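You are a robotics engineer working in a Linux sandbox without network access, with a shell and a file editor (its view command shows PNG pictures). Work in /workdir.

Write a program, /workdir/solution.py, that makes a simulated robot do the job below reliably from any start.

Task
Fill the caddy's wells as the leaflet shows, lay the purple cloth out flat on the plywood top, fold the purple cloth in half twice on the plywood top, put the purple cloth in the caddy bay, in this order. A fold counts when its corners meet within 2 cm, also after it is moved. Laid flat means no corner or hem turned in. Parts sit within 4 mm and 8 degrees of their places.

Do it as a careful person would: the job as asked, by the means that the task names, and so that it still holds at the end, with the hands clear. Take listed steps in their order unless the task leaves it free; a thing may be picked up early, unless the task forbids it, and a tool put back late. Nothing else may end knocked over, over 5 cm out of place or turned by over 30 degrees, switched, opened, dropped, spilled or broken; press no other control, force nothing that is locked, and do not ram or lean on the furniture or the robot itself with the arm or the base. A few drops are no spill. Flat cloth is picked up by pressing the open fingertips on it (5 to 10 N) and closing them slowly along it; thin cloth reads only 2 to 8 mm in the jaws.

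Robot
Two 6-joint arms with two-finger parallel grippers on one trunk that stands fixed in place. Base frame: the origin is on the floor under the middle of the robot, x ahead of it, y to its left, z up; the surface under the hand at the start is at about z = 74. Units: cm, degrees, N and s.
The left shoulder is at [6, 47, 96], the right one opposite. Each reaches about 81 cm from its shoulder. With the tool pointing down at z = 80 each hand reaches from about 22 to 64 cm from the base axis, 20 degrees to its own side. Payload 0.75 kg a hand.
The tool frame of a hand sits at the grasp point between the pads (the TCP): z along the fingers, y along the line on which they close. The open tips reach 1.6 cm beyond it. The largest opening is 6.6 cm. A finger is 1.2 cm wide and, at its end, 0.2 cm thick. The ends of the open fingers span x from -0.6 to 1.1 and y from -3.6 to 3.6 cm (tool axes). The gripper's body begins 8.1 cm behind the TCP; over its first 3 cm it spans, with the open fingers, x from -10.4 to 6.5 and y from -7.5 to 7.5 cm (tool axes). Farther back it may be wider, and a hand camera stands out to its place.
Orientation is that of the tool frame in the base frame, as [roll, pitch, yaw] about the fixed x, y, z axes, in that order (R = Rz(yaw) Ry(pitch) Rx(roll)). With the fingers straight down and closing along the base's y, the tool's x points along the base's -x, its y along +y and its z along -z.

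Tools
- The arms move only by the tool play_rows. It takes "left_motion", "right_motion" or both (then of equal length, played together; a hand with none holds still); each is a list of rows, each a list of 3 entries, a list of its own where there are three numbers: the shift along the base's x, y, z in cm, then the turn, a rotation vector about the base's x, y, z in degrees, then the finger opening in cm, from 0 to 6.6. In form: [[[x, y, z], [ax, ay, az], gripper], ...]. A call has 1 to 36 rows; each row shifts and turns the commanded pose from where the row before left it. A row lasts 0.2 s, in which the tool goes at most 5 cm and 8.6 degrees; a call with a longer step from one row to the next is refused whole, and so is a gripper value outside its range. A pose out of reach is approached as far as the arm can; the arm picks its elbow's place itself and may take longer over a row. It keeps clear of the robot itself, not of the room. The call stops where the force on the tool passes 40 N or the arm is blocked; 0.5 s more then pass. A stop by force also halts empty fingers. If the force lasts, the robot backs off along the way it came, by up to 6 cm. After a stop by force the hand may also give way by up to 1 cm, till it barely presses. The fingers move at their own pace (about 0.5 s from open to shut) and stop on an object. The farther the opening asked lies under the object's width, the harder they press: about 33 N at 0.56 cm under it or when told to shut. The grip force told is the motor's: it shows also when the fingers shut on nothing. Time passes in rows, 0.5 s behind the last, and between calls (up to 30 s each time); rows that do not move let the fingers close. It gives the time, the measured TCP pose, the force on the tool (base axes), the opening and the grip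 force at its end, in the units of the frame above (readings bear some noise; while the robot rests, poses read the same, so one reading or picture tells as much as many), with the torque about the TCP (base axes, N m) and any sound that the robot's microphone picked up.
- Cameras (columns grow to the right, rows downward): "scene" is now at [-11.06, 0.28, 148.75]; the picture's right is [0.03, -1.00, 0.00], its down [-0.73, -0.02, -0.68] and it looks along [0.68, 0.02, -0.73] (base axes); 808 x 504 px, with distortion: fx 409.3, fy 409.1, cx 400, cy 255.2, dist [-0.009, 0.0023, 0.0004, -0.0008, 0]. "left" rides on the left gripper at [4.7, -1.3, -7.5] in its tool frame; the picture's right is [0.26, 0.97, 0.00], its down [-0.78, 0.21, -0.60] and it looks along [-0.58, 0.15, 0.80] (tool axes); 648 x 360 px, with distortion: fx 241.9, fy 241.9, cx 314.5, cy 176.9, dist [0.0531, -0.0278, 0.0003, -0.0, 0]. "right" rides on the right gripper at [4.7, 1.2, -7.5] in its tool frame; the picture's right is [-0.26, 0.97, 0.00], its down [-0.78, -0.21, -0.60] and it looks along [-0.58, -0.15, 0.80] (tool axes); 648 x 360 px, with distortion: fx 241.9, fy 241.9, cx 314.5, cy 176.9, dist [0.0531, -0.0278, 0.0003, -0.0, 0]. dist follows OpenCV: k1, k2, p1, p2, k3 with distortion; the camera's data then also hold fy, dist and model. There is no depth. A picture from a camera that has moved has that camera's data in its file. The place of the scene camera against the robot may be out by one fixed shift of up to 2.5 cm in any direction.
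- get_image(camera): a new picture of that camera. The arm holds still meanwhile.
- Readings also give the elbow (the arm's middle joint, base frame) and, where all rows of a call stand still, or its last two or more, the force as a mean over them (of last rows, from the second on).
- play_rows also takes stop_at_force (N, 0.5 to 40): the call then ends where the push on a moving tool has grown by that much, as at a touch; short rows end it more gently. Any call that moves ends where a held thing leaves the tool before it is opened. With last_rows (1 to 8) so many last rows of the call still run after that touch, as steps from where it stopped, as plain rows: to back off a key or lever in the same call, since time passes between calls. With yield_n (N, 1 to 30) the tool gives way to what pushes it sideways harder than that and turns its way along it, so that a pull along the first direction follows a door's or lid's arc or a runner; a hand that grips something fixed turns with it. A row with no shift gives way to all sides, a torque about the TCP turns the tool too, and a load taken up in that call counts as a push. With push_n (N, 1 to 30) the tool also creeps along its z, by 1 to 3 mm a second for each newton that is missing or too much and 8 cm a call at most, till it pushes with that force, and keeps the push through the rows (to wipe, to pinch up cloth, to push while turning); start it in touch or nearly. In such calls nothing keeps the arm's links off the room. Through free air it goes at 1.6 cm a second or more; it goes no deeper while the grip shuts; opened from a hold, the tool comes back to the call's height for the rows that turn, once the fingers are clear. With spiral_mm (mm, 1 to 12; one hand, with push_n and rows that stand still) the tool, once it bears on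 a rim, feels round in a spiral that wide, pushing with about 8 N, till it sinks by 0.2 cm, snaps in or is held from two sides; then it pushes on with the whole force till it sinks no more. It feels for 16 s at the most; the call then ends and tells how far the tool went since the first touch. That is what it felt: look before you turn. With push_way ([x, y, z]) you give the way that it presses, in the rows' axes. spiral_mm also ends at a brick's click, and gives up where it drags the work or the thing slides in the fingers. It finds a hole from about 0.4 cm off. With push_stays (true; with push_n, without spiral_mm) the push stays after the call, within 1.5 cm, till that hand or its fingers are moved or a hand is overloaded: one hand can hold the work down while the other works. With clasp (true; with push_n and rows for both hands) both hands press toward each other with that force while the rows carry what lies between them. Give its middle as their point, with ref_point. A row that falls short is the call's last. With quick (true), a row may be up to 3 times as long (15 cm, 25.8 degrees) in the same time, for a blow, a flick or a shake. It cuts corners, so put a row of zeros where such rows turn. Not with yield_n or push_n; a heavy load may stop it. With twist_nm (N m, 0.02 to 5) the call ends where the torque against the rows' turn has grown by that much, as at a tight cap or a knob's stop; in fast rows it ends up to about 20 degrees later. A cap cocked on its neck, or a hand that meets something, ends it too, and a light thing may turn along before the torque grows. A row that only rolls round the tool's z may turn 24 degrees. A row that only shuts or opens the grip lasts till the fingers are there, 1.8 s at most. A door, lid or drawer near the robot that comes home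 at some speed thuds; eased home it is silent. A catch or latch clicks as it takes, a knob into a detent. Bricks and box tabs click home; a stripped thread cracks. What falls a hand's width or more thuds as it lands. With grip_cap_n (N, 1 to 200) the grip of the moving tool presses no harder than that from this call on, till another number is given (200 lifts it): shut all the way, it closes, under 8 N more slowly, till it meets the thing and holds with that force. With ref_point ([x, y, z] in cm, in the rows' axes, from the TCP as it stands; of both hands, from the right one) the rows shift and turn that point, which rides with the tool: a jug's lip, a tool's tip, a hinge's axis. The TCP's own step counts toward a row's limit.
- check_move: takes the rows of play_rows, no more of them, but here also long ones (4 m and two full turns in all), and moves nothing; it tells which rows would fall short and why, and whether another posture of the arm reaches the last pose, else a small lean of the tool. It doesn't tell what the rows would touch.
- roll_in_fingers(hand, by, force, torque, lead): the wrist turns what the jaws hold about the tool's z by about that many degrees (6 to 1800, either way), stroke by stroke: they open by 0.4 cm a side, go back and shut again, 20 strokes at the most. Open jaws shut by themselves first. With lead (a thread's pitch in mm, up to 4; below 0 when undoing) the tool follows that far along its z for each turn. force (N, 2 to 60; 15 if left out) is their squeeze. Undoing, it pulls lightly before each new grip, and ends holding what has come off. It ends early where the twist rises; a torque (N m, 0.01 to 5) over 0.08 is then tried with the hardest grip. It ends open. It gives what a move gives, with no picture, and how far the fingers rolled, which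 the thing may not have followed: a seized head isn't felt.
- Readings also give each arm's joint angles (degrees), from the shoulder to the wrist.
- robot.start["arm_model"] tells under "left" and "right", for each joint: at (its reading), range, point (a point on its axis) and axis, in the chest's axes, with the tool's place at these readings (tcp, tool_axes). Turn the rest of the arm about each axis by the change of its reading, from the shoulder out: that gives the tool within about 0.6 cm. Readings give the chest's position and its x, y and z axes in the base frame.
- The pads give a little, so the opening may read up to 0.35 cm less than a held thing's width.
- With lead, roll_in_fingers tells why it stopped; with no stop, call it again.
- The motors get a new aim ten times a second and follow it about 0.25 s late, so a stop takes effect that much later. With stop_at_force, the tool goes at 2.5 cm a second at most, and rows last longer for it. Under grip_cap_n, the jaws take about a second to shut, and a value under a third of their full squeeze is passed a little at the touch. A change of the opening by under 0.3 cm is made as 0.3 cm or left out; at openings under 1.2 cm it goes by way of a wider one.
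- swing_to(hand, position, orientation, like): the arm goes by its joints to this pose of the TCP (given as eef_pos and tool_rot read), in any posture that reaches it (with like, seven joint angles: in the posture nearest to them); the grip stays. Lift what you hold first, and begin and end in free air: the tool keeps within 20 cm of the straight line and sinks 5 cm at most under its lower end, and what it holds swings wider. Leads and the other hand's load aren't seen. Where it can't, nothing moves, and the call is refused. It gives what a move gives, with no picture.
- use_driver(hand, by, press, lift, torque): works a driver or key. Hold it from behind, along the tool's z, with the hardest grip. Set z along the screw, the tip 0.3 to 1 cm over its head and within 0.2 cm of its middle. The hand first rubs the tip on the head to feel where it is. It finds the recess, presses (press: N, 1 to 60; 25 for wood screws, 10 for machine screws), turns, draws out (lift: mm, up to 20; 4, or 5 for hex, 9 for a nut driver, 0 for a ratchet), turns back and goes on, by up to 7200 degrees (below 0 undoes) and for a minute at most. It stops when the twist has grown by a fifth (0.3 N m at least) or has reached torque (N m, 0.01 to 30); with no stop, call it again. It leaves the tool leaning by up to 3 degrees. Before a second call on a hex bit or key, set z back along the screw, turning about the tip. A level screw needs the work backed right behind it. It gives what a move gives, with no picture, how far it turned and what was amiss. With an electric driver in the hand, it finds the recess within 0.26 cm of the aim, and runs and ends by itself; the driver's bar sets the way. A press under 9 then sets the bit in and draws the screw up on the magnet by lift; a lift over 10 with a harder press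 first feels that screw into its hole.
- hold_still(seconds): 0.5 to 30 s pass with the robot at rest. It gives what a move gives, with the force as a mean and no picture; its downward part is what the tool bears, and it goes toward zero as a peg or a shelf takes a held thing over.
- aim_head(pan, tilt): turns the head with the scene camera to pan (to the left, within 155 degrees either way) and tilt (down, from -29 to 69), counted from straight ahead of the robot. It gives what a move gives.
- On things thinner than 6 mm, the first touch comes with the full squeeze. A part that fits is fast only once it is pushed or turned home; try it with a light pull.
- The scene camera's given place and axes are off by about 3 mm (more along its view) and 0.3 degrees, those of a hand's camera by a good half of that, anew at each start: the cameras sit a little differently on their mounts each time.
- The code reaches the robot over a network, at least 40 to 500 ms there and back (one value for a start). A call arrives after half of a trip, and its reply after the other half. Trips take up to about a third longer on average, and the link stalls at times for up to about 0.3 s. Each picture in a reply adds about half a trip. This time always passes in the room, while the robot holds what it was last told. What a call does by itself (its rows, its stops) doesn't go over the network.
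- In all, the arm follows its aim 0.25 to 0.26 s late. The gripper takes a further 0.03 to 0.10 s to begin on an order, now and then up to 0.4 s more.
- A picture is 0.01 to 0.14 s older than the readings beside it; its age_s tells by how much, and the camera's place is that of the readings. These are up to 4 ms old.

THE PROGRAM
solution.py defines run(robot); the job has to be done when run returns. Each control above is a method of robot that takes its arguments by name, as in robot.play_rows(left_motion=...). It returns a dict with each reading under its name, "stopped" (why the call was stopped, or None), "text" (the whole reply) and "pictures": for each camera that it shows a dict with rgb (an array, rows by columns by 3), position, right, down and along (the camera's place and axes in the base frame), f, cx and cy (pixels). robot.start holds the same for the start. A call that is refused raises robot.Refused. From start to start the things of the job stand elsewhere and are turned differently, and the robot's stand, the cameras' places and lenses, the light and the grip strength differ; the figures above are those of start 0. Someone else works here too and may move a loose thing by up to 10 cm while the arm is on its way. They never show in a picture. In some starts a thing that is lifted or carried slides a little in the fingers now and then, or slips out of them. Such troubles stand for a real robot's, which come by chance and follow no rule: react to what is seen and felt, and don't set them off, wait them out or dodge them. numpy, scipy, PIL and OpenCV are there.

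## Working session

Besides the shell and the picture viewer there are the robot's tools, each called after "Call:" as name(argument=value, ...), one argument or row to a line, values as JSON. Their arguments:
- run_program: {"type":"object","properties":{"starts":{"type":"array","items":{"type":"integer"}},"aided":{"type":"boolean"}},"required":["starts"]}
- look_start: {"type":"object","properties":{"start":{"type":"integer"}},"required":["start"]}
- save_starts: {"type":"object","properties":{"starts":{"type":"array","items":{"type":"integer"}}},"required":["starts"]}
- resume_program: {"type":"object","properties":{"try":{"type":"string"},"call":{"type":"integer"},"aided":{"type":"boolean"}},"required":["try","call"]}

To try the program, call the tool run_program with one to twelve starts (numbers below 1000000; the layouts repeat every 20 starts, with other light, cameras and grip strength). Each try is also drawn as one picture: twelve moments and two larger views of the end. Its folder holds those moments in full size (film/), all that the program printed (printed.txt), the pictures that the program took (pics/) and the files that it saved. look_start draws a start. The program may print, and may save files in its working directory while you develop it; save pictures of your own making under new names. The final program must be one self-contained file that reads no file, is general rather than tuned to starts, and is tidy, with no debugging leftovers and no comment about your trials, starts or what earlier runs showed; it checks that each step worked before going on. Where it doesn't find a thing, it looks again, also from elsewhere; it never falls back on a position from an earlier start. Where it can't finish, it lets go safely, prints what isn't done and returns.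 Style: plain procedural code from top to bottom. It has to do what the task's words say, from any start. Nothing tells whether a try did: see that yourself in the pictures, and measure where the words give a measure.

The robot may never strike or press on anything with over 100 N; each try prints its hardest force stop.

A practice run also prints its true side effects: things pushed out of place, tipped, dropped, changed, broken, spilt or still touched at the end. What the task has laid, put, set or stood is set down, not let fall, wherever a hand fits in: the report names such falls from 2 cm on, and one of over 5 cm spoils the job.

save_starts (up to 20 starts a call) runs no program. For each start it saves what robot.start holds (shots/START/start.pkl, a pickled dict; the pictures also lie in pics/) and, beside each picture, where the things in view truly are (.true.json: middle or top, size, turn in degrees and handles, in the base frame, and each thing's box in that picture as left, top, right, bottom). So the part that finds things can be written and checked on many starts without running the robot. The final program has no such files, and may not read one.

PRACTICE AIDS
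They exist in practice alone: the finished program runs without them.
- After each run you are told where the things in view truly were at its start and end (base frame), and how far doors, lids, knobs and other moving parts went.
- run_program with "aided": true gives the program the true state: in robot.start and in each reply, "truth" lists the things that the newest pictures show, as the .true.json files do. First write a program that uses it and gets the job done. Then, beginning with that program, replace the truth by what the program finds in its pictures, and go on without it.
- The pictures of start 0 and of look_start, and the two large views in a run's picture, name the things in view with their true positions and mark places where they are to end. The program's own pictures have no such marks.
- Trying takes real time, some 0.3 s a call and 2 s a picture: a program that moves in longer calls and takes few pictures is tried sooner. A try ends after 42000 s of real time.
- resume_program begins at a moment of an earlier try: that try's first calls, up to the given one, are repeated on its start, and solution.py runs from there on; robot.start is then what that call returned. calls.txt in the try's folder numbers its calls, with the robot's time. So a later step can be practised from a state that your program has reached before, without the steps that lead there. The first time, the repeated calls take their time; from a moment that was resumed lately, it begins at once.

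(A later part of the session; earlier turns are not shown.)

```bash
cd /workdir; cat src/partsee.py; sed -n 1,152p src/room.py
```

```text
# -------------------------------------------------------- seeing the parts

SEARCH_ORDER = ("blue", "red", "teal", "green", "orange", "tin", "white")
SEARCH_CELL, SEARCH_LAYERS = 0.5, np.arange(0.5, 11.2, 1.0)


def part_symmetry(name):
    """The least turn about its axis that leaves the part's shape as it is; 0 for a round one."""
    size = PARTS[name][0][0]
    return 0 if len(size) == 1 else 90 if size[0] == size[1] else 180


def resting_poses(name, lying):
    """The ways a part can stand or lie: the offset of its foot from the spot under its middle, and its turn."""
    size, length = PARTS[name][0][0], PARTS[name][-1][2]
    if not lying:
        return [(np.zeros(3), rot_z(yaw)) for yaw in range(0, max(part_symmetry(name), 1), 15)]
    rolls = [(0, size[0]), (90, size[-1])][:1 + (part_symmetry(name) == 180)]
    return [(at_height(-direction(yaw) * length / 2, thickness / 2), rot_z(yaw) @ rot_y(90) @ rot_z(roll))
            for roll, thickness in rolls for yaw in range(0, 360 if len(PARTS[name]) > 1 else 180, 15)]


def own_colour(name):
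    return np.arange(PURPLE + 1 + len(HUES)) == COLOUR.get(name, PALE)


def class_merits(name, piece):
    """How much a pixel of each class speaks for this piece of the part."""
    merits = np.full(PURPLE + 1 + len(HUES), 0.4, np.float32)
    merits[[WOOD, PURPLE]] = 0.15 if name in ("green", "orange") else 0.0, 0.0
    if name == "white" or (piece == 1 and name != "blue"):
        merits[[DARK, GREY, PALE]] = 0.3, 0.9 if name == "tin" else 0.7, 1.0
    else:
        merits[[DARK, GREY, PALE, COLOUR[name]]] = 0.75 if name in ("blue", "teal") else 0.4, 0.7, 0.7, 1.0
    return merits


def search_view(job, cam):
    """The picture's colour classes, with the greys and whites of the caddy, the leaflet and the room left out."""
    classes = colour_classes(cam)
    rows, cols = classes.shape
    points = on_plane(cam, lattice(np.arange(1.5, rows, 4), np.arange(1.5, cols, 4))[:, ::-1], job["table"])
    off = inside_top(job, points) < 0
    for share in (0.0, 0.08, 0.16, 0.24):
        off |= leaflet_distance(job, points + share * (cam["pos"] - points)) < 0.5
    off = cv2.resize(off.reshape(len(np.arange(1.5, rows, 4)), -1) * np.uint8(1), (cols, rows), interpolation=cv2.INTER_NEAREST)
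    classes[(off > 0) & np.isin(classes, (DARK, GREY, PALE))] = UNSEEN
    classes[caddy_mask(job, cam) & np.isin(classes, (DARK, GREY))] = WOOD
    return classes


def class_volumes(job, cams, views, xs, ys):
    """The class that each picture shows at each point over this part of the top; -1 where the point is not in it."""
    points = lattice(job["table"] + SEARCH_LAYERS, xs, ys)[:, [1, 2, 0]]
    volumes = []
    for cam, classes in zip(cams, views):
        pixels = project(cam, points)
        seen = visible(cam, pixels) & ((points - cam["pos"]) @ cam["axes"][2] > 3)
        u, v = np.where(seen[:, None], pixels, 0).round().astype(int).T
        volumes.append(np.where(seen, classes[v, u].astype(int), -1))
    return np.reshape(volumes, (len(cams), len(SEARCH_LAYERS), len(xs), len(ys)))


def merit_field(volumes, merits, unknown):
    return ((np.r_[merits, 0][volumes].sum(0) + 0.3 * unknown) / (np.sum(volumes >= 0, 0) + 0.3)).astype(np.float32)


def mean_within(field, solid):
    """The field's mean inside a solid, for each place of the solid on the top."""
    return sum(cv2.matchTemplate(layer, kernel, cv2.TM_CCORR) for layer, kernel in zip(field, solid) if kernel.any()) / solid.sum()


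def best_resting_pose(job, name, cams, views, near, lying):
    """Where, within 4 cm of near, the part's pieces cover their colours best in all views: score, foot and turn."""
    span = np.arange(-6, 6.1, SEARCH_CELL) if lying else np.arange(-3, 3.1, SEARCH_CELL)
    xs, ys = near[:2, None] + np.arange(-4 + span[0], 4.1 + span[-1], SEARCH_CELL)
    volumes = class_volumes(job, cams, views, xs, ys)
    fields = [merit_field(volumes, class_merits(name, k), 0.4) for k in range(len(PARTS[name]))]
    own = merit_field(volumes, own_colour(name), 0)
    voxels = lattice(SEARCH_LAYERS, span, span)[:, [1, 2, 0]].reshape(len(SEARCH_LAYERS), len(span), len(span), 3)
    best = (-np.inf,)
    for offset, rot in resting_poses(name, lying):
        solids = [np.clip(0.5 - piece_distance(piece, (voxels - offset) @ rot) / SEARCH_CELL, 0, 1).astype(np.float32)
                  for piece in PARTS[name]]
        score = np.average([mean_within(*pair) for pair in zip(fields, solids)], 0, (3, 1)[:len(solids)])
        score += 0.3 * np.minimum(mean_within(own, solids[0]) / (0.08 if name == "tin" else 0.16), 1)
        i, j = ndimage.center_of_mass(largest_patch(score > score.max() - 0.01))
        if score.max() > best[0]:
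            best = (float(score.max()), at_height(near[:2] - 4 + SEARCH_CELL * np.array([i, j]), job["table"]) + offset, rot)
    return best


def likely_spots(job, name, volumes, xs, ys):
    """The spots over which most of the part's own colour is seen, with their share of the best one's."""
    field = merit_field(volumes, own_colour(name), 0) ** 2
    evidence = cv2.GaussianBlur(field[SEARCH_LAYERS < max(5, PARTS[name][0][2])].mean(0), (0, 0), 1.5)
    spots = lattice(xs, ys, [job["table"] + 1])
    evidence *= ((inside_top(job, spots) > -2) & (clearance(job, spots, name) > -2)).reshape(evidence.shape)
    peaks = np.argwhere((evidence == ndimage.maximum_filter(evidence, 7)) & (evidence > max(0.3 * evidence.max(), 2e-4)))
    return sorted(((evidence[i, j] / evidence.max(), (xs[i], ys[j])) for i, j in peaks), reverse=True)[:3]


def ground_at(job, pos):
    in_bay = bay_distance(caddy_local(job, at_height(pos, job["table"] + 1.0))) < 0
    return job["table"] + BAY_FLOOR * in_bay


def colour_shares(classes, cam, name, pos, rot):
    """How much of the part's visible outline is filled with its own colour, and how much with anything but wood."""
    mask = np.zeros_like(classes)
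    blot_part(mask, cam, name, pos, rot)
    classes = classes[(cv2.erode(mask, np.ones((3, 3))) > 0) & (classes != UNSEEN)]
    if len(classes) < 25:
        return 0.0, 0.0
    return float(np.mean(np.isin(classes, COLOUR.get(name, (GREY, PALE))))), float(np.mean(classes != WOOD))


def coarse_shift(cam, classes, name, pos, rot, doubt, turnable):
    """The shift on the top and the turn, within doubt, at which the part's outline meets the most edges."""
    image = np.dstack([np.log(cv2.GaussianBlur(cam["rgb"].astype(np.float32), (0, 0), 1.0) + 15),
                       cv2.GaussianBlur((classes == WOOD) * np.float32(1), (0, 0), 1.0)])
    steps = np.linspace(-doubt, doubt, 2 * int(doubt / 0.16) + 1)
    shifts = lattice(steps, steps, [0])
    middle = pos + rot[:, 2] * PARTS[name][-1][2] / 2
    best = (-np.inf, np.zeros(6))
    for turn in np.arange(-3, 4) * min(10.0, 7 * doubt) if turnable else (0,):
        edges = part_outline(name, middle + rot_z(turn) @ (pos - middle), rot_z(turn) @ rot, cam["pos"], 0.35)
        normals = edge_pixels(cam, edges)[1]
        pixels = project(cam, edges[:, :3] + shifts[:, None])
        step = sample(image, pixels + 2 * normals) - sample(image, pixels - 2 * normals)
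        merit = np.minimum(np.linalg.norm(step[..., :3], axis=2) / 0.4, 1) + step[..., 3]
        score = np.mean(np.where(visible(cam, pixels), merit, 0.4), 1)
        if score.max() > best[0]:
            best = (score.max(), np.r_[shifts[np.argmax(score)], 0, 0, turn])
    return best[1]


def behind_others(job, cam, name, pos):
    """The camera with the parts that stand nearer to it than pos marked as hiding what is behind them."""
    hidden = cam["hidden"].copy() if "hidden" in cam else np.zeros(cam["rgb"].shape[:2], np.uint8)
    for other, (other_pos, other_rot) in part_poses(job, name).items():
        if np.linalg.norm((other_pos - cam["pos"])[:2]) < np.linalg.norm((pos - cam["pos"])[:2]):
            blot_part(hidden, cam, other, other_pos, other_rot, 2)
    return dict(cam, hidden=hidden)


def refine_part(job, cam, name, pos, rot, doubt):
    """The pose of a resting part, thought to be within doubt cm of the given one; None if the picture doesn't bear it out.

    A low view doesn't tell how a standing part is turned."""
    cam = behind_others(job, cam, name, pos)
    length, lying = PARTS[name][-1][2], rot[2, 2] < 0.5
    ground = ground_at(job, pos + rot[:, 2] * length / 2)
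    classes = colour_classes(cam)
    turnable = lying or (part_symmetry(name) > 0 and unit(cam["pos"] - pos - PARTS[name][0][2] * UP)[2] > 0.47)
    spread = [doubt, doubt, 0.15, 0.3, 0.3, 20 if turnable else 1e-3]
    fits = []
    for rolled in (rot, rot @ rot_z(90))[:1 + (lying and part_symmetry(name) == 180)]:
        foot = at_height(pos, ground - min(np.min(piece_corners(piece) @ rolled[2]) for piece in PARTS[name]))
        fits.append(fit_part(cam, name, foot, rolled, spread, (4, 3, 2, 2), length / 2,
                             coarse_shift(cam, classes, name, foot, rolled, doubt, turnable)))
    pos, rot, count, share = max(fits, key=lambda fit: fit[3])
    own, filled = colour_shares(classes, cam, name, pos, rot)
    note("refine", name, pos, heading(rot[:, 0]), [fit[2:] for fit in fits], own, filled)
    coloured = own > 0.55 if name == "white" else own > 0.04 or (share > 0.7 and name in ("tin", "orange"))
    return (pos, rot) if count >= 25 and share > 0.48 and filled > 0.55 and coloured else None


def search_parts(job, cams, names):
    """Find these parts anew, anywhere on the top, from several pictures at once."""
    xs, ys = (np.arange(low, high, 1.0) for low, high in zip(job["top"].min(0) - 2, job["top"].max(0) + 2))
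    views = [search_view(job, cam) for cam in cams]
    for name in names:
        job["loose"].pop(name, None)
        job["seated"].discard(name)
    for name in [name for name in SEARCH_ORDER if name in names]:
        for cam, classes in zip(cams, views):
            known = np.zeros_like(classes)
            for other, pose in part_poses(job).items():
                blot_part(known, cam, other, *pose, 1)
            classes[(known > 0) & np.isin(classes, (DARK, GREY, PALE))] = UNSEEN
        best = (0.72, None)
        for share, spot in likely_spots(job, name, class_volumes(job, cams, views, xs, ys), xs, ys):
            for lying in (False, True):
                score, *pose = best_resting_pose(job, name, cams, views, np.array(spot), lying)
                note("search", name, share, lying, score, pose[0])
                best = max(best, (score + 0.15 * share - 0.06 * lying, tuple(pose)), key=lambda found: found[0])
        if best[1]:
            job["loose"][name] = best[1]


# ------------------------------------------- the top and what stands on it

LEAFLET_HEIGHT, LEAFLET_LEAN = 26.0, 23.0
PLATFORM = ((-40.0, -80.0, 0.0), (20.0, 80.0, 83.0))


def beside_caddy(job):
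    """Points of the top that lie to both sides of the caddy."""
    local = lattice(np.arange(-8, 17), np.r_[-28:-12, 13:29], [0])
    return job["caddy"]["pos"] + local @ rot_z(job["caddy"]["yaw"]).T


def largest_patch(mask):
    count, labels, stats, _ = cv2.connectedComponentsWithStats(mask.astype(np.uint8))
    return labels == 1 + np.argmax(stats[1:, cv2.CC_STAT_AREA]) if count > 1 else labels > 0


def caddy_mask(job, cam):
    mask = np.zeros(cam["rgb"].shape[:2], np.uint8)
    corners = lattice([-1, 1], [-1, 1], [0, 1]) * [*CADDY_HALF, CADDY_HEIGHT]
    blot(mask, cam, job["caddy"]["pos"] + corners @ rot_z(job["caddy"]["yaw"]).T, 2)
    return mask > 0


def find_top(job, cam):
    """The corners of the visible top, anticlockwise, and the two ends of the leaflet's foot."""
    cell, first = 0.5, np.array([10.0, -90.0])
    classes = colour_classes(cam)
    classes[caddy_mask(job, cam)] = UNSEEN
    pixels = top_view(cam, classes, (first[0], 120), (first[1], 100), job["table"], cell)[2]
    classes = cv2.remap(classes, pixels, None, cv2.INTER_NEAREST, borderValue=UNSEEN)
    wood = cv2.morphologyEx((classes == WOOD).astype(np.uint8), cv2.MORPH_OPEN, np.ones((9, 9)))
    count, labels, stats, _ = cv2.connectedComponentsWithStats(wood)
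    areas = stats[:, cv2.CC_STAT_AREA] * (np.arange(count) > 0)
    if areas.max() * cell ** 2 < 1000:
        return False
    hull = cv2.approxPolyDP(cv2.convexHull(np.argwhere((areas > 0.15 * areas.max())[labels]).astype(np.int32)), 2.0, True)[:, 0]
    job["top"] = first + cell * hull
    covered = cv2.fillConvexPoly(np.zeros_like(wood), hull[:, ::-1], 1) & (1 - wood) & ~np.isin(classes, (UNSEEN, PURPLE))
    sheet = largest_patch(cv2.morphologyEx(covered, cv2.MORPH_OPEN, np.ones((5, 23))))
    columns = np.flatnonzero(sheet.any(0))
    rows = np.argmax(sheet[:, columns], 0)
    clear = (classes[rows - 2, columns] == WOOD) & np.isin(classes[rows + 2, columns], (GREY, PALE))
    job["leaflet"] = None
    if sheet.sum() * cell ** 2 > 200 and clear.sum() > 12:
        far = int(np.percentile(np.argwhere(sheet)[:, 0], 85))
        sides = [at_height(first + cell * np.array([far, column]), job["table"]) for column in np.flatnonzero(sheet[far])[[0, -1]]]
        job["leaflet"] = leaflet_foot(cam, first + cell * np.c_[rows, columns][clear], sides)
    return True


def leaflet_foot(cam, points, sides):
    """The ends of the leaflet's foot, from points on it and from where its two sides cover the top."""
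    agreeing = [np.abs(turned(points - point, -yaw)[:, 0]) < 0.6 for point in points[::2] for yaw in range(-40, 41, 2)]
    points = points[max(agreeing, key=np.sum)]
    middle = at_height(points.mean(0), sides[0][2])
    along = unit([np.polyfit(points[:, 1], points[:, 0], 1)[0], 1, 0])
    normal = np.cross(along, UP) - UP * math.tan(math.radians(LEAFLET_LEAN))
    hits = [cam["pos"] + (side - cam["pos"]) * (normal @ (middle - cam["pos"])) / (normal @ (side - cam["pos"])) for side in sides]
    return np.array([middle + along * (along @ (hit - middle)) for hit in hits])[:, :2]


def inside_top(job, points):
    """How far inside the top's edges the points lie."""
    sides = np.roll(job["top"], -1, 0) - job["top"]
    inward = turned(sides / np.linalg.norm(sides, axis=1, keepdims=True), 90)
    return np.min(points[..., :2] @ inward.T - np.sum(inward * job["top"], 1), axis=-1)


def near_edge(job):
    """The x of the top's near edge. The picture adds its front face to it, or hides it; but it lies before the caddy."""
    return min(job["top"][:, 0].min() + 2.5, job["caddy"]["pos"][0] - CADDY_HALF[0] - 3.5)


def left_edge(job, x):
    """The y of the top's left edge at x, as the head sees it."""
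    ys = np.arange(job["caddy"]["pos"][1], job["top"][:, 1].max() + 1, 0.05)
    return ys[inside_top(job, np.c_[np.full(len(ys), x), ys]) > -0.3].max()


def leaflet_distance(job, points):
    """Distance to the leaflet, which leans back from its foot."""
    if job["leaflet"] is None:
        return np.full(points.shape[:-1], np.inf)
    right, left = job["leaflet"]
    local = (points - at_height(right, job["table"])) @ rot_z(heading(left - right) - 90)
    local[..., 0] -= np.clip(local[..., 2], 0, LEAFLET_HEIGHT) * math.tan(math.radians(LEAFLET_LEAN))
    return box_distance(local, (0, -0.5, -5), (22, np.linalg.norm(left - right) + 0.5, LEAFLET_HEIGHT))


def caddy_local(job, points):
    return (points - job["caddy"]["pos"]) @ rot_z(job["caddy"]["yaw"])


def bay_distance(local):
    return box_distance(local, (WALL - CADDY_HALF[0], WALL - CADDY_HALF[1], BAY_FLOOR), (BAY_END, CADDY_HALF[1] - WALL, 50))


def caddy_distance(job, points):
    local = caddy_local(job, points)
    return np.maximum(box_distance(local, (-CADDY_HALF[0], -CADDY_HALF[1], -5), (*CADDY_HALF, CADDY_HEIGHT)),
                      -bay_distance(local))


def well_pose(job, name):
    return caddy_point(job["caddy"], *WELLS[name][0], BAY_FLOOR), rot_z(job["caddy"]["yaw"])


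def part_poses(job, without=None):
    """Where each part that is known stands or lies."""
    poses = job["loose"] | {name: well_pose(job, name) for name in job["seated"]}
    return {name: pose for name, pose in poses.items() if name != without}


def part_distance(name, pos, rot, points):
    local = (points - pos) @ rot
    return np.min([piece_distance(piece, local) for piece in PARTS[name]], 0)


def clearance(job, points, without=None):
    """The distance from each point to the nearest thing, the top and the caddy left out."""
    points = np.asarray(points, np.float32)
    least = np.minimum(leaflet_distance(job, points) - 0.7, box_distance(points, *PLATFORM) - 0.5)
    for name, (pos, rot) in part_poses(job, without).items():
        middle = pos + rot[:, 2] * PARTS[name][-1][2] / 2
        near = np.sum((points - middle.astype(np.float32)) ** 2, -1) < 10.0 ** 2
        least[near] = np.minimum(least[near], part_distance(name, pos, rot, points[near]))
    return np.minimum(least, 4.0)


def ground_clearance(job, points):
    return np.minimum(points[..., 2] - job["table"], caddy_distance(job, points))


# A finger at several depths along the tool's z: the span of its x, and its thickness.
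FINGER_SECTIONS = [(1.6, 0.1, 1.1, 0.25), (0.6, -0.3, 1.3, 0.55), (-0.5, -0.6, 1.5, 0.9), (-1.7, -0.6, 1.8, 1.3),
                   (-3.0, -0.6, 2.1, 1.75), (-4.5, -0.6, 2.7, 2.3), (-6.3, -1.2, 2.9, 2.7)]
BODY_POINTS = np.vstack([
    lattice([-3, 0, 3], np.linspace(-7.5, 7.5, 9), [-8.1]), lattice([-3, 3], [-7.5, -4, 4, 7.5], [-11]),
    lattice([-3.5, 3.5], [-3.5, 0, 3.5], [-15, -20]),
    *[lattice([x], [-2.6, 0, 2.6], [z]) for x, z in ((3.7, -7.6), (5.6, -6.4), (6.6, -8.3), (6.0, -10.5))],
    *[lattice([x], [-2.8, 0, 2.8], [z]) for x, z in ((-5.5, -9), (-8, -8.5), (-10.4, -9.3), (-13, -11), (-16, -12.5), (-16, -15))]])


@functools.lru_cache(maxsize=64)
def hand_points(opening):
    """Points on the hand's surface, in the tool's axes."""
    finger = np.vstack([lattice(np.linspace(low, high, 3), [opening / 2, opening / 2 + thickness], [z])
                        for z, low, high, thickness in FINGER_SECTIONS])
    return np.vstack([finger, finger * [1, -1, 1], BODY_POINTS])
```

```bash
cd /workdir; echo 108; grep -E "green|STOPPED|closed|grasp" runs/041_start108/log.txt | grep -v "search" | sed -E "s/'(tin|blue|teal|orange|white|red)': \([^)]*\),? ?//g" | cut -c1-200 | sed -n 1,60p; echo 111;  grep -E "green|STOPPED" runs/041_start111/log.txt | grep -v "search" | sed -E "s/'(tin|blue|teal|orange|white|red)': \([^)]*\),? ?//g"| cut -c1-200 | head -30
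```

```text
108
[34 57 43] survey {'green': ([0.23, 0.15, 0.0], 0, 4), }
[34 57 44] plan tin {'cost': 6.645664820878583, 'grasp': (4.25, 53, 120), 'turn': 270, 'spot': None} least 0.04 4.69
[41 69 53] at grasp [-0.06, 0.15, -0.02] [2.9, -0.1, 3.7]
[42 70 54] closed 5.45 5.62
[53 92 72] plan blue {'cost': 4.567998588838872, 'grasp': (6.3999999999999995, 46, 15), 'turn': 15, 'spot': None} least 0.94 3.42
[58 99 77] at grasp [-0.02, 0.09, -0.06] [-20.2, -5.4, 3.5]
[59 101 78] closed 4.35 4.48
[78 125 104] plan green {'cost': 10.250886345686059, 'grasp': (8.899999999999999, 32, 0), 'turn': 0, 'spot': None} least 0.23 4.4
[80 129 107] refine green [57.85, -24.49, 74.01] 25.06 [(73, 0.948051948051948)] 0.48 0.76
[82 131 108] refine green [57.9, -24.48, 73.97] 25.41 [(77, 0.9166666666666666)] 0.4 0.66
[82 131 108] approached green ([-0.12, -0.33, -0.03], 0, -1)
[83 133 109] at grasp [0.04, 0.01, -0.01] [-9.9, -4.3, 3.5]
[84 134 110] closed 2.0 2.1
[87 139 114] load green [0.02, 0.07, 0.07] [0.09, -0.05, -0.01] (48, 0.8727272727272727) ([-0.07, -0.2, 0.13], 1, -1)
[91 143 118] load green [-0.01, 0.01, 0.01] [0.08, -0.04, -0.01] (50, 0.9090909090909091) ([-0.05, -0.26, -0.01], 1, 0)
[94 146 121] load green [-0.0, 0.02, 0.01] [0.08, -0.04, 0.0] (51, 0.9444444444444444) ([0.03, -0.29, -0.0], 1, 0)
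[98 151 126] load green [-0.05, -0.0, 0.03] [0.04, 0.01, -0.0] (52, 0.9454545454545454) ([-0.02, -0.23, 0.06], 1, -1)
[102 156 131] load green [-0.04, -0.01, 0.03] [0.01, 0.03, 0.01] (52, 0.9454545454545454) ([-0.01, -0.22, 0.05], 1, 0)
[106 161 135] load green [0.13, 0.02, -0.07] [0.04, -0.06, 0.0] (47, 0.8703703703703703) ([0.16, -0.21, -0.09], 2, -1)
[110 166 140] load green [0.01, -0.01, 0.0] [0.0, 0.02, 0.01] (48, 0.8727272727272727) ([0.16, -0.23, -0.04], 3, -1)
[114 170 145] load green [-0.02, -0.01, 0.02] [-0.01, 0.03, 0.0] (46, 0.8679245283018868) ([0.17, -0.21, 0.04], 4, 0)
[118 177 151] load green [-0.05, -0.02, 0.05] [-0.01, 0.05, -0.03] (42, 0.7924528301886793) ([0.07, -0.18, 0.12], 5, -1)
[120 180 154] load green [-0.01, -0.0, 0.0] [-0.01, 0.05, -0.03] (42, 0.7924528301886793) ([0.05, -0.2, -0.03], 5, -1)
[123 185 159] plan green {'cost': 10.192798950086605, 'grasp': (8.899999999999999, 32, 0), 'turn': 0, 'spot': None} least 0.2 4.4
[125 188 161] refine green [57.39, -24.64, 74.01] 24.02 [(74, 0.9367088607594937)] 0.46 0.74
[127 190 163] refine green [57.39, -24.64, 74.0] 24.35 [(77, 0.9058823529411765)] 0.4 0.66
[127 190 163] approached green ([-0.23, -0.29, -0.0], 0, -1)
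[128 192 164] at grasp [-0.06, 0.04, -0.09] [-10.4, -5.1, 3.3]
[129 193 165] closed 1.98 2.1
[130 196 166] STOPPED ['right'] stopped in row 8 (right hand): the held thing left the tool; the commanded pose is now the [(array([ 57.6, -24.5,  96.8]), array([8.2, 3.6, 1.6]))]
[137 205 174] survey {'green': ([1.71, -0.78, -1.1], 74, -6), }
[137 205 174] plan green {'cost': inf, 'grasp': (4.3999999999999995, -16, 0), 'turn': 0, 'spot': None} least inf 4.4
[142 212 180] survey {'green': ([1.63, -0.7, -1.1], 74, -6), }
[142 212 180] plan green {'cost': inf, 'grasp': (4.3999999999999995, -16, 0), 'turn': 0, 'spot': None} least inf 4.4
[147 219 186] survey {'green': ([1.63, -0.7, -1.1], 74, -6), }
[147 219 186] plan green {'cost': inf, 'grasp': (4.3999999999999995, -16, 0), 'turn': 0, 'spot': None} least inf 4.4
[152 227 192] survey {'green': ([1.63, -0.7, -1.1], 74, -6), }
[152 227 193] plan red {'cost': 11.068763769713906, 'grasp': (9.5, 39, 210), 'turn': 180, 'spot': None} least 0.04 6.51
[154 232 196] refine green [56.34, -23.29, 75.93] -53.08 [(33, 0.36666666666666664)] 0.56 0.65
[157 236 198] at grasp [0.06, 0.01, -0.16] [-7.8, -4.3, 4.4]
[158 237 199] closed 1.98 2.1
[169 253 214] plan teal {'cost': 3.8355623267705647, 'grasp': (5.2, 24, 45), 'turn': 15, 'spot': None} least 0.01 2.94
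[174 260 219] at grasp [0.01, 0.13, -0.03] [-5.6, -4.2, 4.4]
[175 262 220] closed 3.15 3.39
[186 277 235] plan white {'cost': 3.0864185954593792, 'grasp': (4.05, 8, 180), 'turn': 180, 'spot': None} least 0.26 2.49
[191 286 241] at grasp [-0.04, -0.03, -0.01] [-5.6, -0.3, 4.1]
[192 287 242] closed 2.07 2.2
[210 311 264] plan orange {'cost': 5.726249589346775, 'grasp': (6.25, 46, 30), 'turn': 60, 'spot': None} least 1.71 3.0
[216 320 271] at grasp [-0.09, 0.0, -0.07] [-20.5, -8.1, 4.4]
[217 321 272] closed 1.93 2.1
[233 347 295] END the cloth is untouched, and these parts are not in their wells: green
111
[34 59 43] survey {'green': ([0.16, -0.28, 0.0], 0, 6), }
[72 121 94] plan green {'cost': 6.66890769977289, 'grasp': (6.25, 46, 270), 'turn': 180, 'spot': None} least 0.04 4.89
[74 125 96] refine green [35.59, -24.77, 74.04] 23.88 [(103, 0.8583333333333333)] 0.72 0.96
[74 125 96] plan green {'cost': 6.61800645145715, 'grasp': (6.25, 46, 90), 'turn': 0, 'spot': None} least 0.01 4.89
[76 129 99] refine green [35.63, -24.78, 74.03] 23.8 [(95, 0.979381443298969)] 0.41 0.58
[78 132 101] refine green [35.59, -24.76, 74.04] 23.8 [(91, 0.9285714285714286)] 0.38 0.54
[84 142 108] survey {'green': ([0.16, -0.28, 0.0], 0, 6), }
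[84 142 109] plan green {'cost': 6.66890769977289, 'grasp': (6.25, 46, 270), 'turn': 180, 'spot': None} least 0.04 4.89
[86 147 111] refine green [35.58, -24.74, 74.07] 23.85 [(101, 0.8416666666666667)] 0.73 0.97
[86 147 112] plan green {'cost': 6.617618347426185, 'grasp': (6.25, 46, 90), 'turn': 0, 'spot': None} least 0.01 4.89
[88 151 115] refine green [35.61, -24.78, 74.03] 23.88 [(96, 0.9896907216494846)] 0.41 0.57
[90 154 116] refine green [35.58, -24.78, 74.01] 23.88 [(90, 0.9183673469387755)] 0.39 0.54
[96 164 124] survey {'green': ([0.16, -0.28, 0.0], 0, 6), }
[96 164 124] plan green {'cost': 6.66890769977289, 'grasp': (6.25, 46, 270), 'turn': 180, 'spot': None} least 0.04 4.89
[98 168 127] refine green [35.59, -24.75, 74.06] 23.77 [(101, 0.8416666666666667)] 0.72 0.96
[98 168 127] plan green {'cost': 6.617862052541216, 'grasp': (6.25, 46, 90), 'turn': 0, 'spot': None} least 0.01 4.89
[100 173 130] refine green [35.51, -24.65, 74.09] 27.4 [(80, 0.8)] 0.39 0.57
[102 175 131] refine green [35.5, -24.87, 74.01] 27.4 [(80, 0.8247422680412371)] 0.37 0.53
[108 186 139] survey {'green': ([0.16, -0.28, 0.0], 0, 6), }
[108 186 139] plan green {'cost': 6.66890769977289, 'grasp': (6.25, 46, 270), 'turn': 180, 'spot': None} least 0.04 4.89
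[110 190 142] refine green [35.58, -24.76, 74.1] 24.23 [(100, 0.8333333333333334)] 0.72 0.96
[110 190 142] plan green {'cost': 6.617471993190792, 'grasp': (6.25, 46, 90), 'turn': 0, 'spot': None} least 0.01 4.89
[112 195 145] refine green [35.6, -24.8, 74.04] 23.67 [(95, 0.979381443298969)] 0.4 0.57
[114 197 147] refine green [35.59, -24.76, 74.01] 23.67 [(93, 0.9489795918367347)] 0.38 0.54
[120 208 156] survey {'green': ([0.16, -0.28, 0.0], 0, 6), }
[120 208 156] plan green {'cost': 6.66890769977289, 'grasp': (6.25, 46, 270), 'turn': 180, 'spot': None} least 0.04 4.89
[122 212 159] refine green [35.58, -24.73, 74.08] 24.15 [(100, 0.8333333333333334)] 0.72 0.96
[122 212 159] plan green {'cost': 6.617935274858787, 'grasp': (6.25, 46, 90), 'turn': 0, 'spot': None} least 0.01 4.89
[124 217 162] refine green [35.62, -24.76, 74.05] 23.68 [(94, 0.9791666666666666)] 0.4 0.58
[126 219 164] refine green [35.59, -24.76, 74.01] 23.68 [(91, 0.9285714285714286)] 0.39 0.54
```

```bash
cd /workdir; grep -H "STOPPED \['right'\]" runs/0{2,3,4}*/log.txt | grep "left the tool" | sed -E 's/stopped in //; s/\(right hand\).*now the//' | cut -c1-150; ls runs/041_start108/pics | sed -n 30,60p | tr '\n' ' '; cat pm.py | head -30; awk '/^\[(6[0-9]|7[0-9]|8[0-9]|9[0-9]) /' runs/041_start112/log.txt | grep -E "plan|STOP|survey|closed|refine" | cut -c1-220 | head -24
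```

```text
runs/023_start11/log.txt:[279 437 1566] STOPPED ['right'] row 5  [(array([ 59.8, -13.2,  89.8]), array([-7.7, -5.9, -1.4]))]
runs/023_start21/log.txt:[27 45 147] STOPPED ['right'] row 6  [(array([ 51. , -29.5,  89.5]), array([-0.3,  0.1, -0.4]))]
runs/023_start21/log.txt:[518 788 2830] STOPPED ['right'] row 6  [(array([59.2, -9.3, 89.9]), array([8.8, 7.3, 2.6]))]
runs/023_start28/log.txt:[430 634 2357] STOPPED ['right'] row 6  [(array([ 52.9, -16.5,  94.3]), array([-7.5, -2.9, -1.2]))]
runs/023_start4/log.txt:[27 54 176] STOPPED ['right'] row 9  [(array([ 48.2, -23.7,  92.3]), array([ 1.8,  2.9, -1.2]))]
runs/023_start4/log.txt:[64 132 438] STOPPED ['right'] row 7  [(array([ 47.3, -25.5,  92. ]), array([-2.5, -2.3, -0.8]))]
runs/023_start4/log.txt:[98 204 670] STOPPED ['right'] row 8  [(array([ 47.6, -26.4,  92.1]), array([-2.6, -2.4, -1. ]))]
runs/023_start9/log.txt:[273 496 1728] STOPPED ['right'] row 7  [(array([ 43.8, -38.2,  92.3]), array([ 0. , -0.8,  0. ]))]
runs/024_start22/log.txt:[91 162 579] STOPPED ['right'] row 6  [(array([ 52.5, -28.2,  94.7]), array([ 0.8,  0.6, -0.9]))]
runs/029_start18/log.txt:[85 347 1010] STOPPED ['right'] row 8  [(array([34.2,  8.9, 76.3]), array([ -7.2, -12.5,   1.7]))]
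runs/035_start72/log.txt:[27 47 122] STOPPED ['right'] row 6  [(array([ 34. , -47.9,  87.5]), array([-3.1,  2.4,  0.1]))]
runs/035_start72/log.txt:[41 72 199] STOPPED ['right'] row 6  [(array([ 33.9, -47.6,  88.1]), array([-3.2,  2.1, -0.6]))]
runs/036_start66/log.txt:[130 211 547] STOPPED ['right'] row 6  [(array([ 35.6, -38.1,  90.6]), array([3.8, 1.4, 1.8]))]
runs/041_start102/log.txt:[107 178 140] STOPPED ['right'] row 6  [(array([ 51. , -27.2,  95.6]), array([-1. , -0.4,  0. ]))]
runs/041_start108/log.txt:[130 196 166] STOPPED ['right'] row 8  [(array([ 57.6, -24.5,  96.8]), array([8.2, 3.6, 1.6]))]
runs/041_start112/log.txt:[62 97 75] STOPPED ['right'] row 6  [(array([ 62.7, -33. ,  92.4]), array([2.5, 1. , 1.4]))]
032_right.png 035_right.json 035_right.png 039_right.json 039_right.png 041_right.json 041_right.png 042_scene.json 042_scene.png 045_right.json 045_right.png 047_right.json 047_right.png 049_right.json 049_right.png 056_right.json 056_right.png 059_right.json 059_right.png 066_right.json 066_right.png 068_right.json 068_right.png 071_right.json 071_right.png 077_right.json 077_right.png 078_scene.json 078_scene.png 081_right.json 081_right.png # pm.py cols scale RUN crop|- glob... : montage of a run's pictures, brightened
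import sys,glob,cv2,numpy as np
cols,sc,run,crop=int(sys.argv[1]),float(sys.argv[2]),sys.argv[3],sys.argv[4]
out=[]
for g in sys.argv[5:]:
    for f in sorted(glob.glob('runs/%s/pics/%s.png'%(run,g))):
        im=cv2.imread(f)
        if crop!='-': x0,y0,x1,y1=map(int,crop.split(','));im=im[y0:y1,x0:x1]
        im=cv2.resize(im,None,fx=sc,fy=sc,interpolation=cv2.INTER_CUBIC);im=np.clip(im*(175/max(np.percentile(im.mean(2),90),1)),0,255).astype(np.uint8)
        cv2.putText(im,f.split('/')[-1][:-4],(3,12),0,.45,(0,255,255),1);out.append(im)
h=max(i.shape[0] for i in out);w=max(i.shape[1] for i in out)
out=[np.pad(i,((0,h-i.shape[0]),(0,w-i.shape[1]),(0,0))) for i in out]+[np.zeros((h,w,3),np.uint8)]*(-len(out)%cols)
cv2.imwrite('tmp/a.png',np.vstack([np.hstack(out[r:r+cols]) for r in range(0,len(out),cols)]))
[61 95 74] closed 4.34 4.48
[62 97 75] STOPPED ['right'] stopped in row 6 (right hand): the held thing left the tool; the commanded pose is now the [(array([ 62.7, -33. ,  92.4]), array([2.5, 1. , 1.4]))]
[69 106 82] survey {'blue': ([-0.18, -0.26, 0.0], 0, 0), 'red': ([-0.53, -0.16, 0.0], 0, -4), 'teal': ([-0.13, -0.16, 0.0], 0, 0), 'green': ([0.07, -0.66, 0.0], 0, 10), 'orange': ([-0.33, -0.16, 0.0], 0, 0), 'white': ([-
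[69 106 83] plan blue {'cost': 3.2191474006947547, 'grasp': (6.3999999999999995, 16, 15), 'turn': 15, 'spot': None} least 0.17 2.89
[71 111 86] refine blue [62.23, -32.9, 73.92] 0.0 [(125, 0.7861635220125787)] 0.83 1.0
[73 112 87] refine blue [62.23, -32.9, 73.93] 0.0 [(131, 0.8238993710691824)] 0.82 1.0
[75 117 90] closed 4.34 4.48
[89 134 105] plan green {'cost': 2.8985638954090387, 'grasp': (4.3999999999999995, 8, 0), 'turn': 90, 'spot': None} least 0.01 2.53
[91 137 107] refine green [39.18, -38.41, 74.13] 19.74 [(102, 0.8360655737704918)] 0.68 0.95
[91 137 107] refine teal [53.54, -37.96, 73.97] 0.0 [(121, 0.968)] 0.3 0.99
[91 137 107] refine orange [51.73, -31.37, 74.01] 0.0 [(73, 0.8202247191011236)] 0.33 0.74
[91 137 108] plan green {'cost': 2.8055649325249146, 'grasp': (4.3999999999999995, 8, 0), 'turn': 90, 'spot': None} least 0.01 2.53
[93 139 109] refine green [39.19, -38.34, 74.08] 19.52 [(120, 0.9836065573770492)] 0.68 0.95
[93 139 109] refine teal [53.53, -37.95, 73.98] 0.0 [(113, 0.8968253968253969)] 0.31 0.99
[93 139 109] refine orange [51.73, -31.37, 74.01] 0.0 [(66, 0.7415730337078652)] 0.35 0.75
[95 141 111] refine green [39.16, -38.31, 74.1] 19.99 [(119, 0.9916666666666667)] 0.69 0.96
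[97 145 113] closed 3.6 3.8
```

```bash
cd /workdir; ls runs/041_start108/pics | grep png | awk -F_ '$1>128 && $1<160' | tr '\n' ' '; python3 pm.py 2 1.2 041_start108 - '13[3-9]_*' '15[5-6]_*'
```

```text
131_right.png 136_right.png 141_right.png 143_right.png 149_right.png 151_right.png 159_right.png 
```

View /workdir/tmp/a.png

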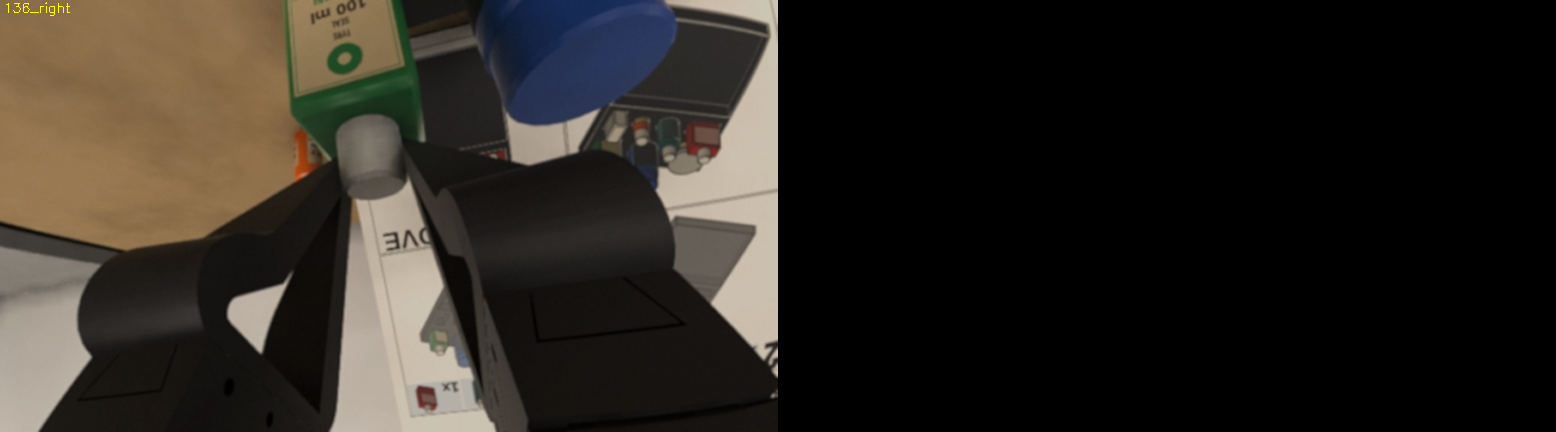

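```bash
cd /workdir; ls runs/041_start108/pics | grep png | awk -F_ '$1>158 && $1<240' | tr '\n' ' '; python3 pm.py 2 1.1 041_start108 - '18[0-9]_*' '19[0-5]_*'
```

```text
159_right.png 161_right.png 162_scene.png 164_right.png 166_right.png 167_scene.png 169_right.png 171_right.png 172_scene.png 174_right.png 176_right.png 177_scene.png 179_right.png 181_right.png 187_right.png 190_right.png 196_right.png 198_right.png 200_right.png 206_right.png 209_right.png 214_right.png 217_right.png 219_right.png 224_right.png 227_right.png 231_right.png 235_right.png 
```

View /workdir/tmp/a.png

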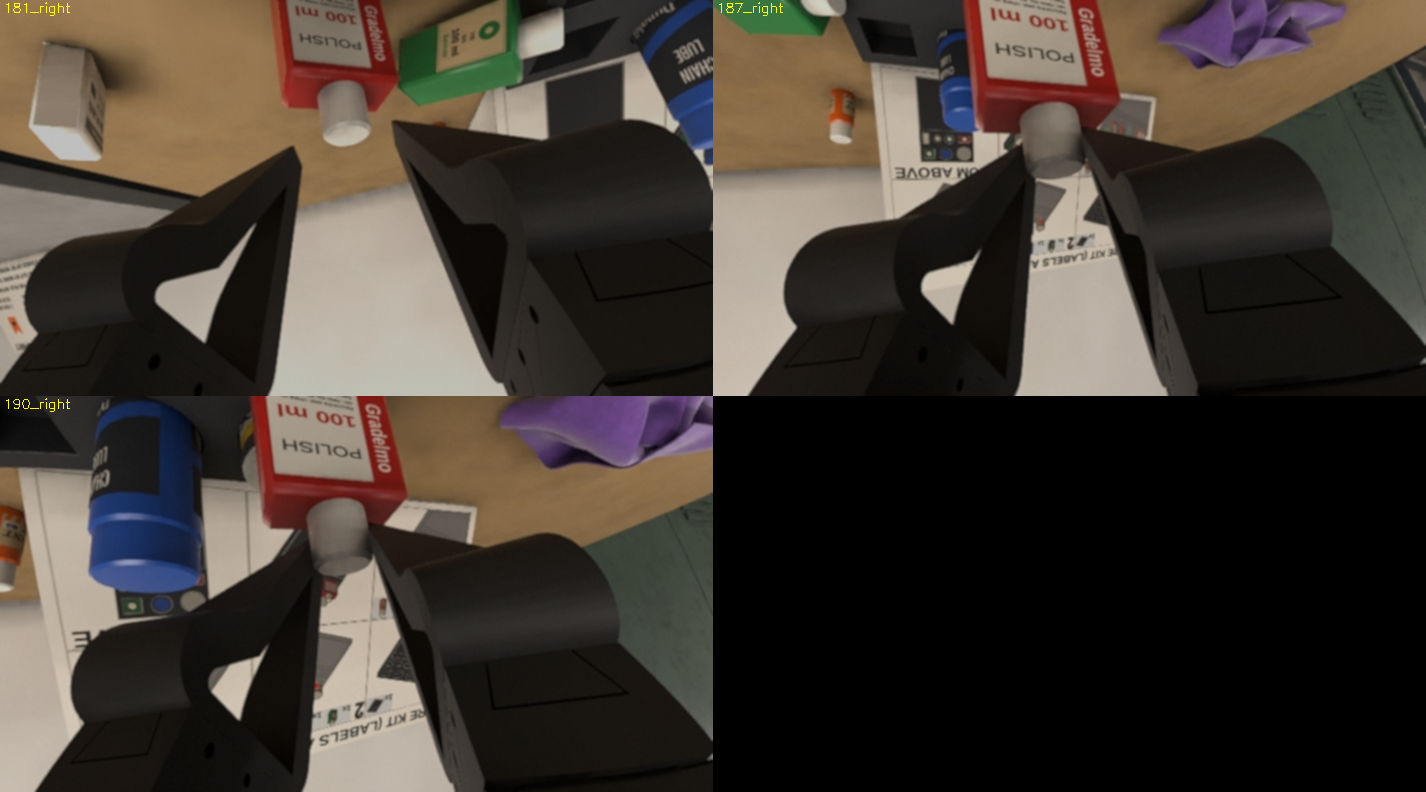

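```bash
cd /workdir; for s in 101 115 107 103 109 113 116 119 112; do echo "== $s"; python3 - $s <<'E'
import re,sys
L=open('runs/041_start%s/log.txt'%sys.argv[1]).read().split('\n')
for i,l in enumerate(L):
    m=re.search(r'\[\d+ (\d+) \d+\] corner .* short (\S+) view (\S+) (\w+)',l)
    if m:
        t=re.search(r'true (\w) off (\S+) high (\S+)',L[i+1])
        print('%s:%s s%s v%d h%s |'%(m.group(1),t.group(1),m.group(2),float(m.group(3)),t.group(3)),end=' ')
    if 'CURLING' in l and 'CURLING' in L[i-1]: print('CURL')
    if 'GAPS flat' in l: print('\n   ',l.split('] ',1)[1][:200])
E
done
```

```text
== 101
692:A s0.4 v30 h0.0 | 696:B s0.43 v90 h0.0 | 701:D s0.21 v-15 h0.0 | 705:C s0.28 v-90 h0.0 | 
    GAPS flat [28.6, 29.5, 29.3, 29.4, 41.9, 40.7] [[32.3, 34.9, 74.1], [60.9, 34.1, 74.1], [61.3, 4.7, 74.1], [31.8, 5.6, 74.1]] top 75.2
== 115
672:D s0.46 v45 h0.0 | 676:A s0.14 v90 h0.0 | 682:C s0.35 v60 h0.0 | 685:B s0.88 v-75 h0.0 | 
    GAPS flat [28.7, 28.8, 29.3, 28.2, 41.5, 39.8] [[54.3, 28.2, 74.1], [52.0, -0.4, 74.1], [23.8, 0.1, 74.1], [25.0, 28.9, 74.1]] top 75.2
== 107
836:D s0.35 v90 h0.0 | 841:A s0.51 v-90 h0.0 | 846:B s0.5 v-90 h0.3 | 866:C s0.07 v90 h0.4 | 
    GAPS flat [29.1, 29.4, 28.6, 29.1, 41.4, 40.7] [[18.9, 37.7, 74.1], [18.8, 8.6, 74.3], [47.9, 8.1, 74.5], [47.5, 37.5, 74.1]] top 74.9
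== 103
779:D s0.39 v90 h0.3 | 782:A s1.82 v0 h1.3 | 801:A s0.46 v165 h1.2 | CURL
860:A s1.69 v15 h1.4 | 878:A s0.31 v165 h1.3 | CURL
950:A s0.99 v30 h1.2 | 953:D s0.29 v90 h0.2 | 957:B s2.91 v-90 h1.7 | 1014:B s2.32 v165 h1.7 | CURL
1060:B s0.19 v60 h0.0 | 1062:C s0.35 v-75 h0.0 | 1084:B s0.3 v-60 h0.0 | 1086:A s1.29 v60 h1.5 | 1104:A s0.18 v165 h1.6 | CURL
1188:A s0.84 v90 h1.3 | 1191:B s0.51 v-45 h0.0 | 1197:D s0.22 v-90 h0.1 | 1200:C s0.25 v30 h0.0 | 
    GAPS flat [28.5, 29.1, 28.8, 29.0, 40.9, 40.7] [[46.4, 37.7, 75.5], [17.9, 37.6, 74.1], [17.7, 8.6, 74.1], [46.8, 8.9, 74.2]] top 75.5
== 109
433:A s0.43 v90 h0.0 | 436:B s0.31 v-60 h0.0 | 443:D s0.08 v-90 h0.0 | 447:C s0.24 v15 h0.1 | 
    GAPS flat [28.9, 29.1, 29.4, 29.3, 41.9, 40.6] [[55.5, 39.6, 74.1], [26.7, 37.8, 74.1], [27.4, 8.5, 74.1], [56.5, 10.2, 74.2]] top 74.9
== 113
558:A s0.28 v90 h0.2 | 561:B s0.46 v-30 h0.0 | 565:C s0.33 v-90 h0.0 | 586:A s0.59 v60 h0.2 | 590:B s0.3 v-75 h0.0 | 596:C s0.06 v-45 h0.0 | 614:B s0.1 v-45 h0.0 | 617:A s0.35 v75 h0.2 | 622:C s0.16 v-90 h0.0 | 627:D s0.14 v-90 h0.3 | 
    GAPS flat [29.3, 29.2, 29.7, 29.4, 41.5, 41.6] [[58.6, 27.5, 74.3], [29.4, 29.6, 74.1], [27.3, 0.3, 74.1], [56.4, -2.1, 74.4]] top 74.7
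== 116
688:D s0.33 v90 h0.2 | 692:C s0.77 v-90 h0.0 | 696:B s0.13 v90 h0.0 | 717:A s0.6 v90 h0.0 | 
    GAPS flat [29.1, 29.1, 29.4, 29.4, 41.4, 41.4] [[51.7, 10.0, 74.1], [22.6, 9.1, 74.1], [21.7, 38.5, 74.1], [50.8, 39.4, 74.2]] top 74.8
== 119
724:A s0.1 v45 h0.0 | 728:B s0.19 v90 h0.0 | 731:D s0.26 v-90 h0.0 | 736:C s0.29 v-90 h0.0 | 
    GAPS flat [29.4, 29.6, 29.3, 29.5, 41.8, 41.5] [[25.2, 39.2, 74.1], [54.6, 39.0, 74.1], [54.6, 9.5, 74.1], [25.0, 9.9, 74.1]] top 74.6
== 112
439:A s0.23 v45 h0.0 | 442:D s0.56 v-90 h0.1 | 460:A s0.32 v75 h0.0 | 463:D s0.57 v-60 h0.1 | 469:C s0.4 v0 h0.0 | 486:A s0.25 v90 h0.0 | 492:C s0.48 v60 h0.0 | 494:B s0.22 v-60 h0.1 | 514:D s0.5 v-30 h0.1 | 517:A s0.21 v90 h0.0 | 521:C s0.37 v0 h0.0 | 
    GAPS flat [28.9, 29.3, 28.9, 29.3, 41.5, 40.8] [[61.7, 25.2, 74.1], [57.8, -3.4, 74.2], [28.7, 0.1, 74.1], [33.1, 29.1, 74.2]] top 75.1
548:D s0.31 v75 h0.1 | 551:C s0.46 v-90 h0.0 | 555:B s0.21 v-90 h0.1 | 601:D s0.4 v75 h0.1 | 604:C s0.44 v-90 h0.0 | 608:B s0.17 v-90 h0.0 | 
```

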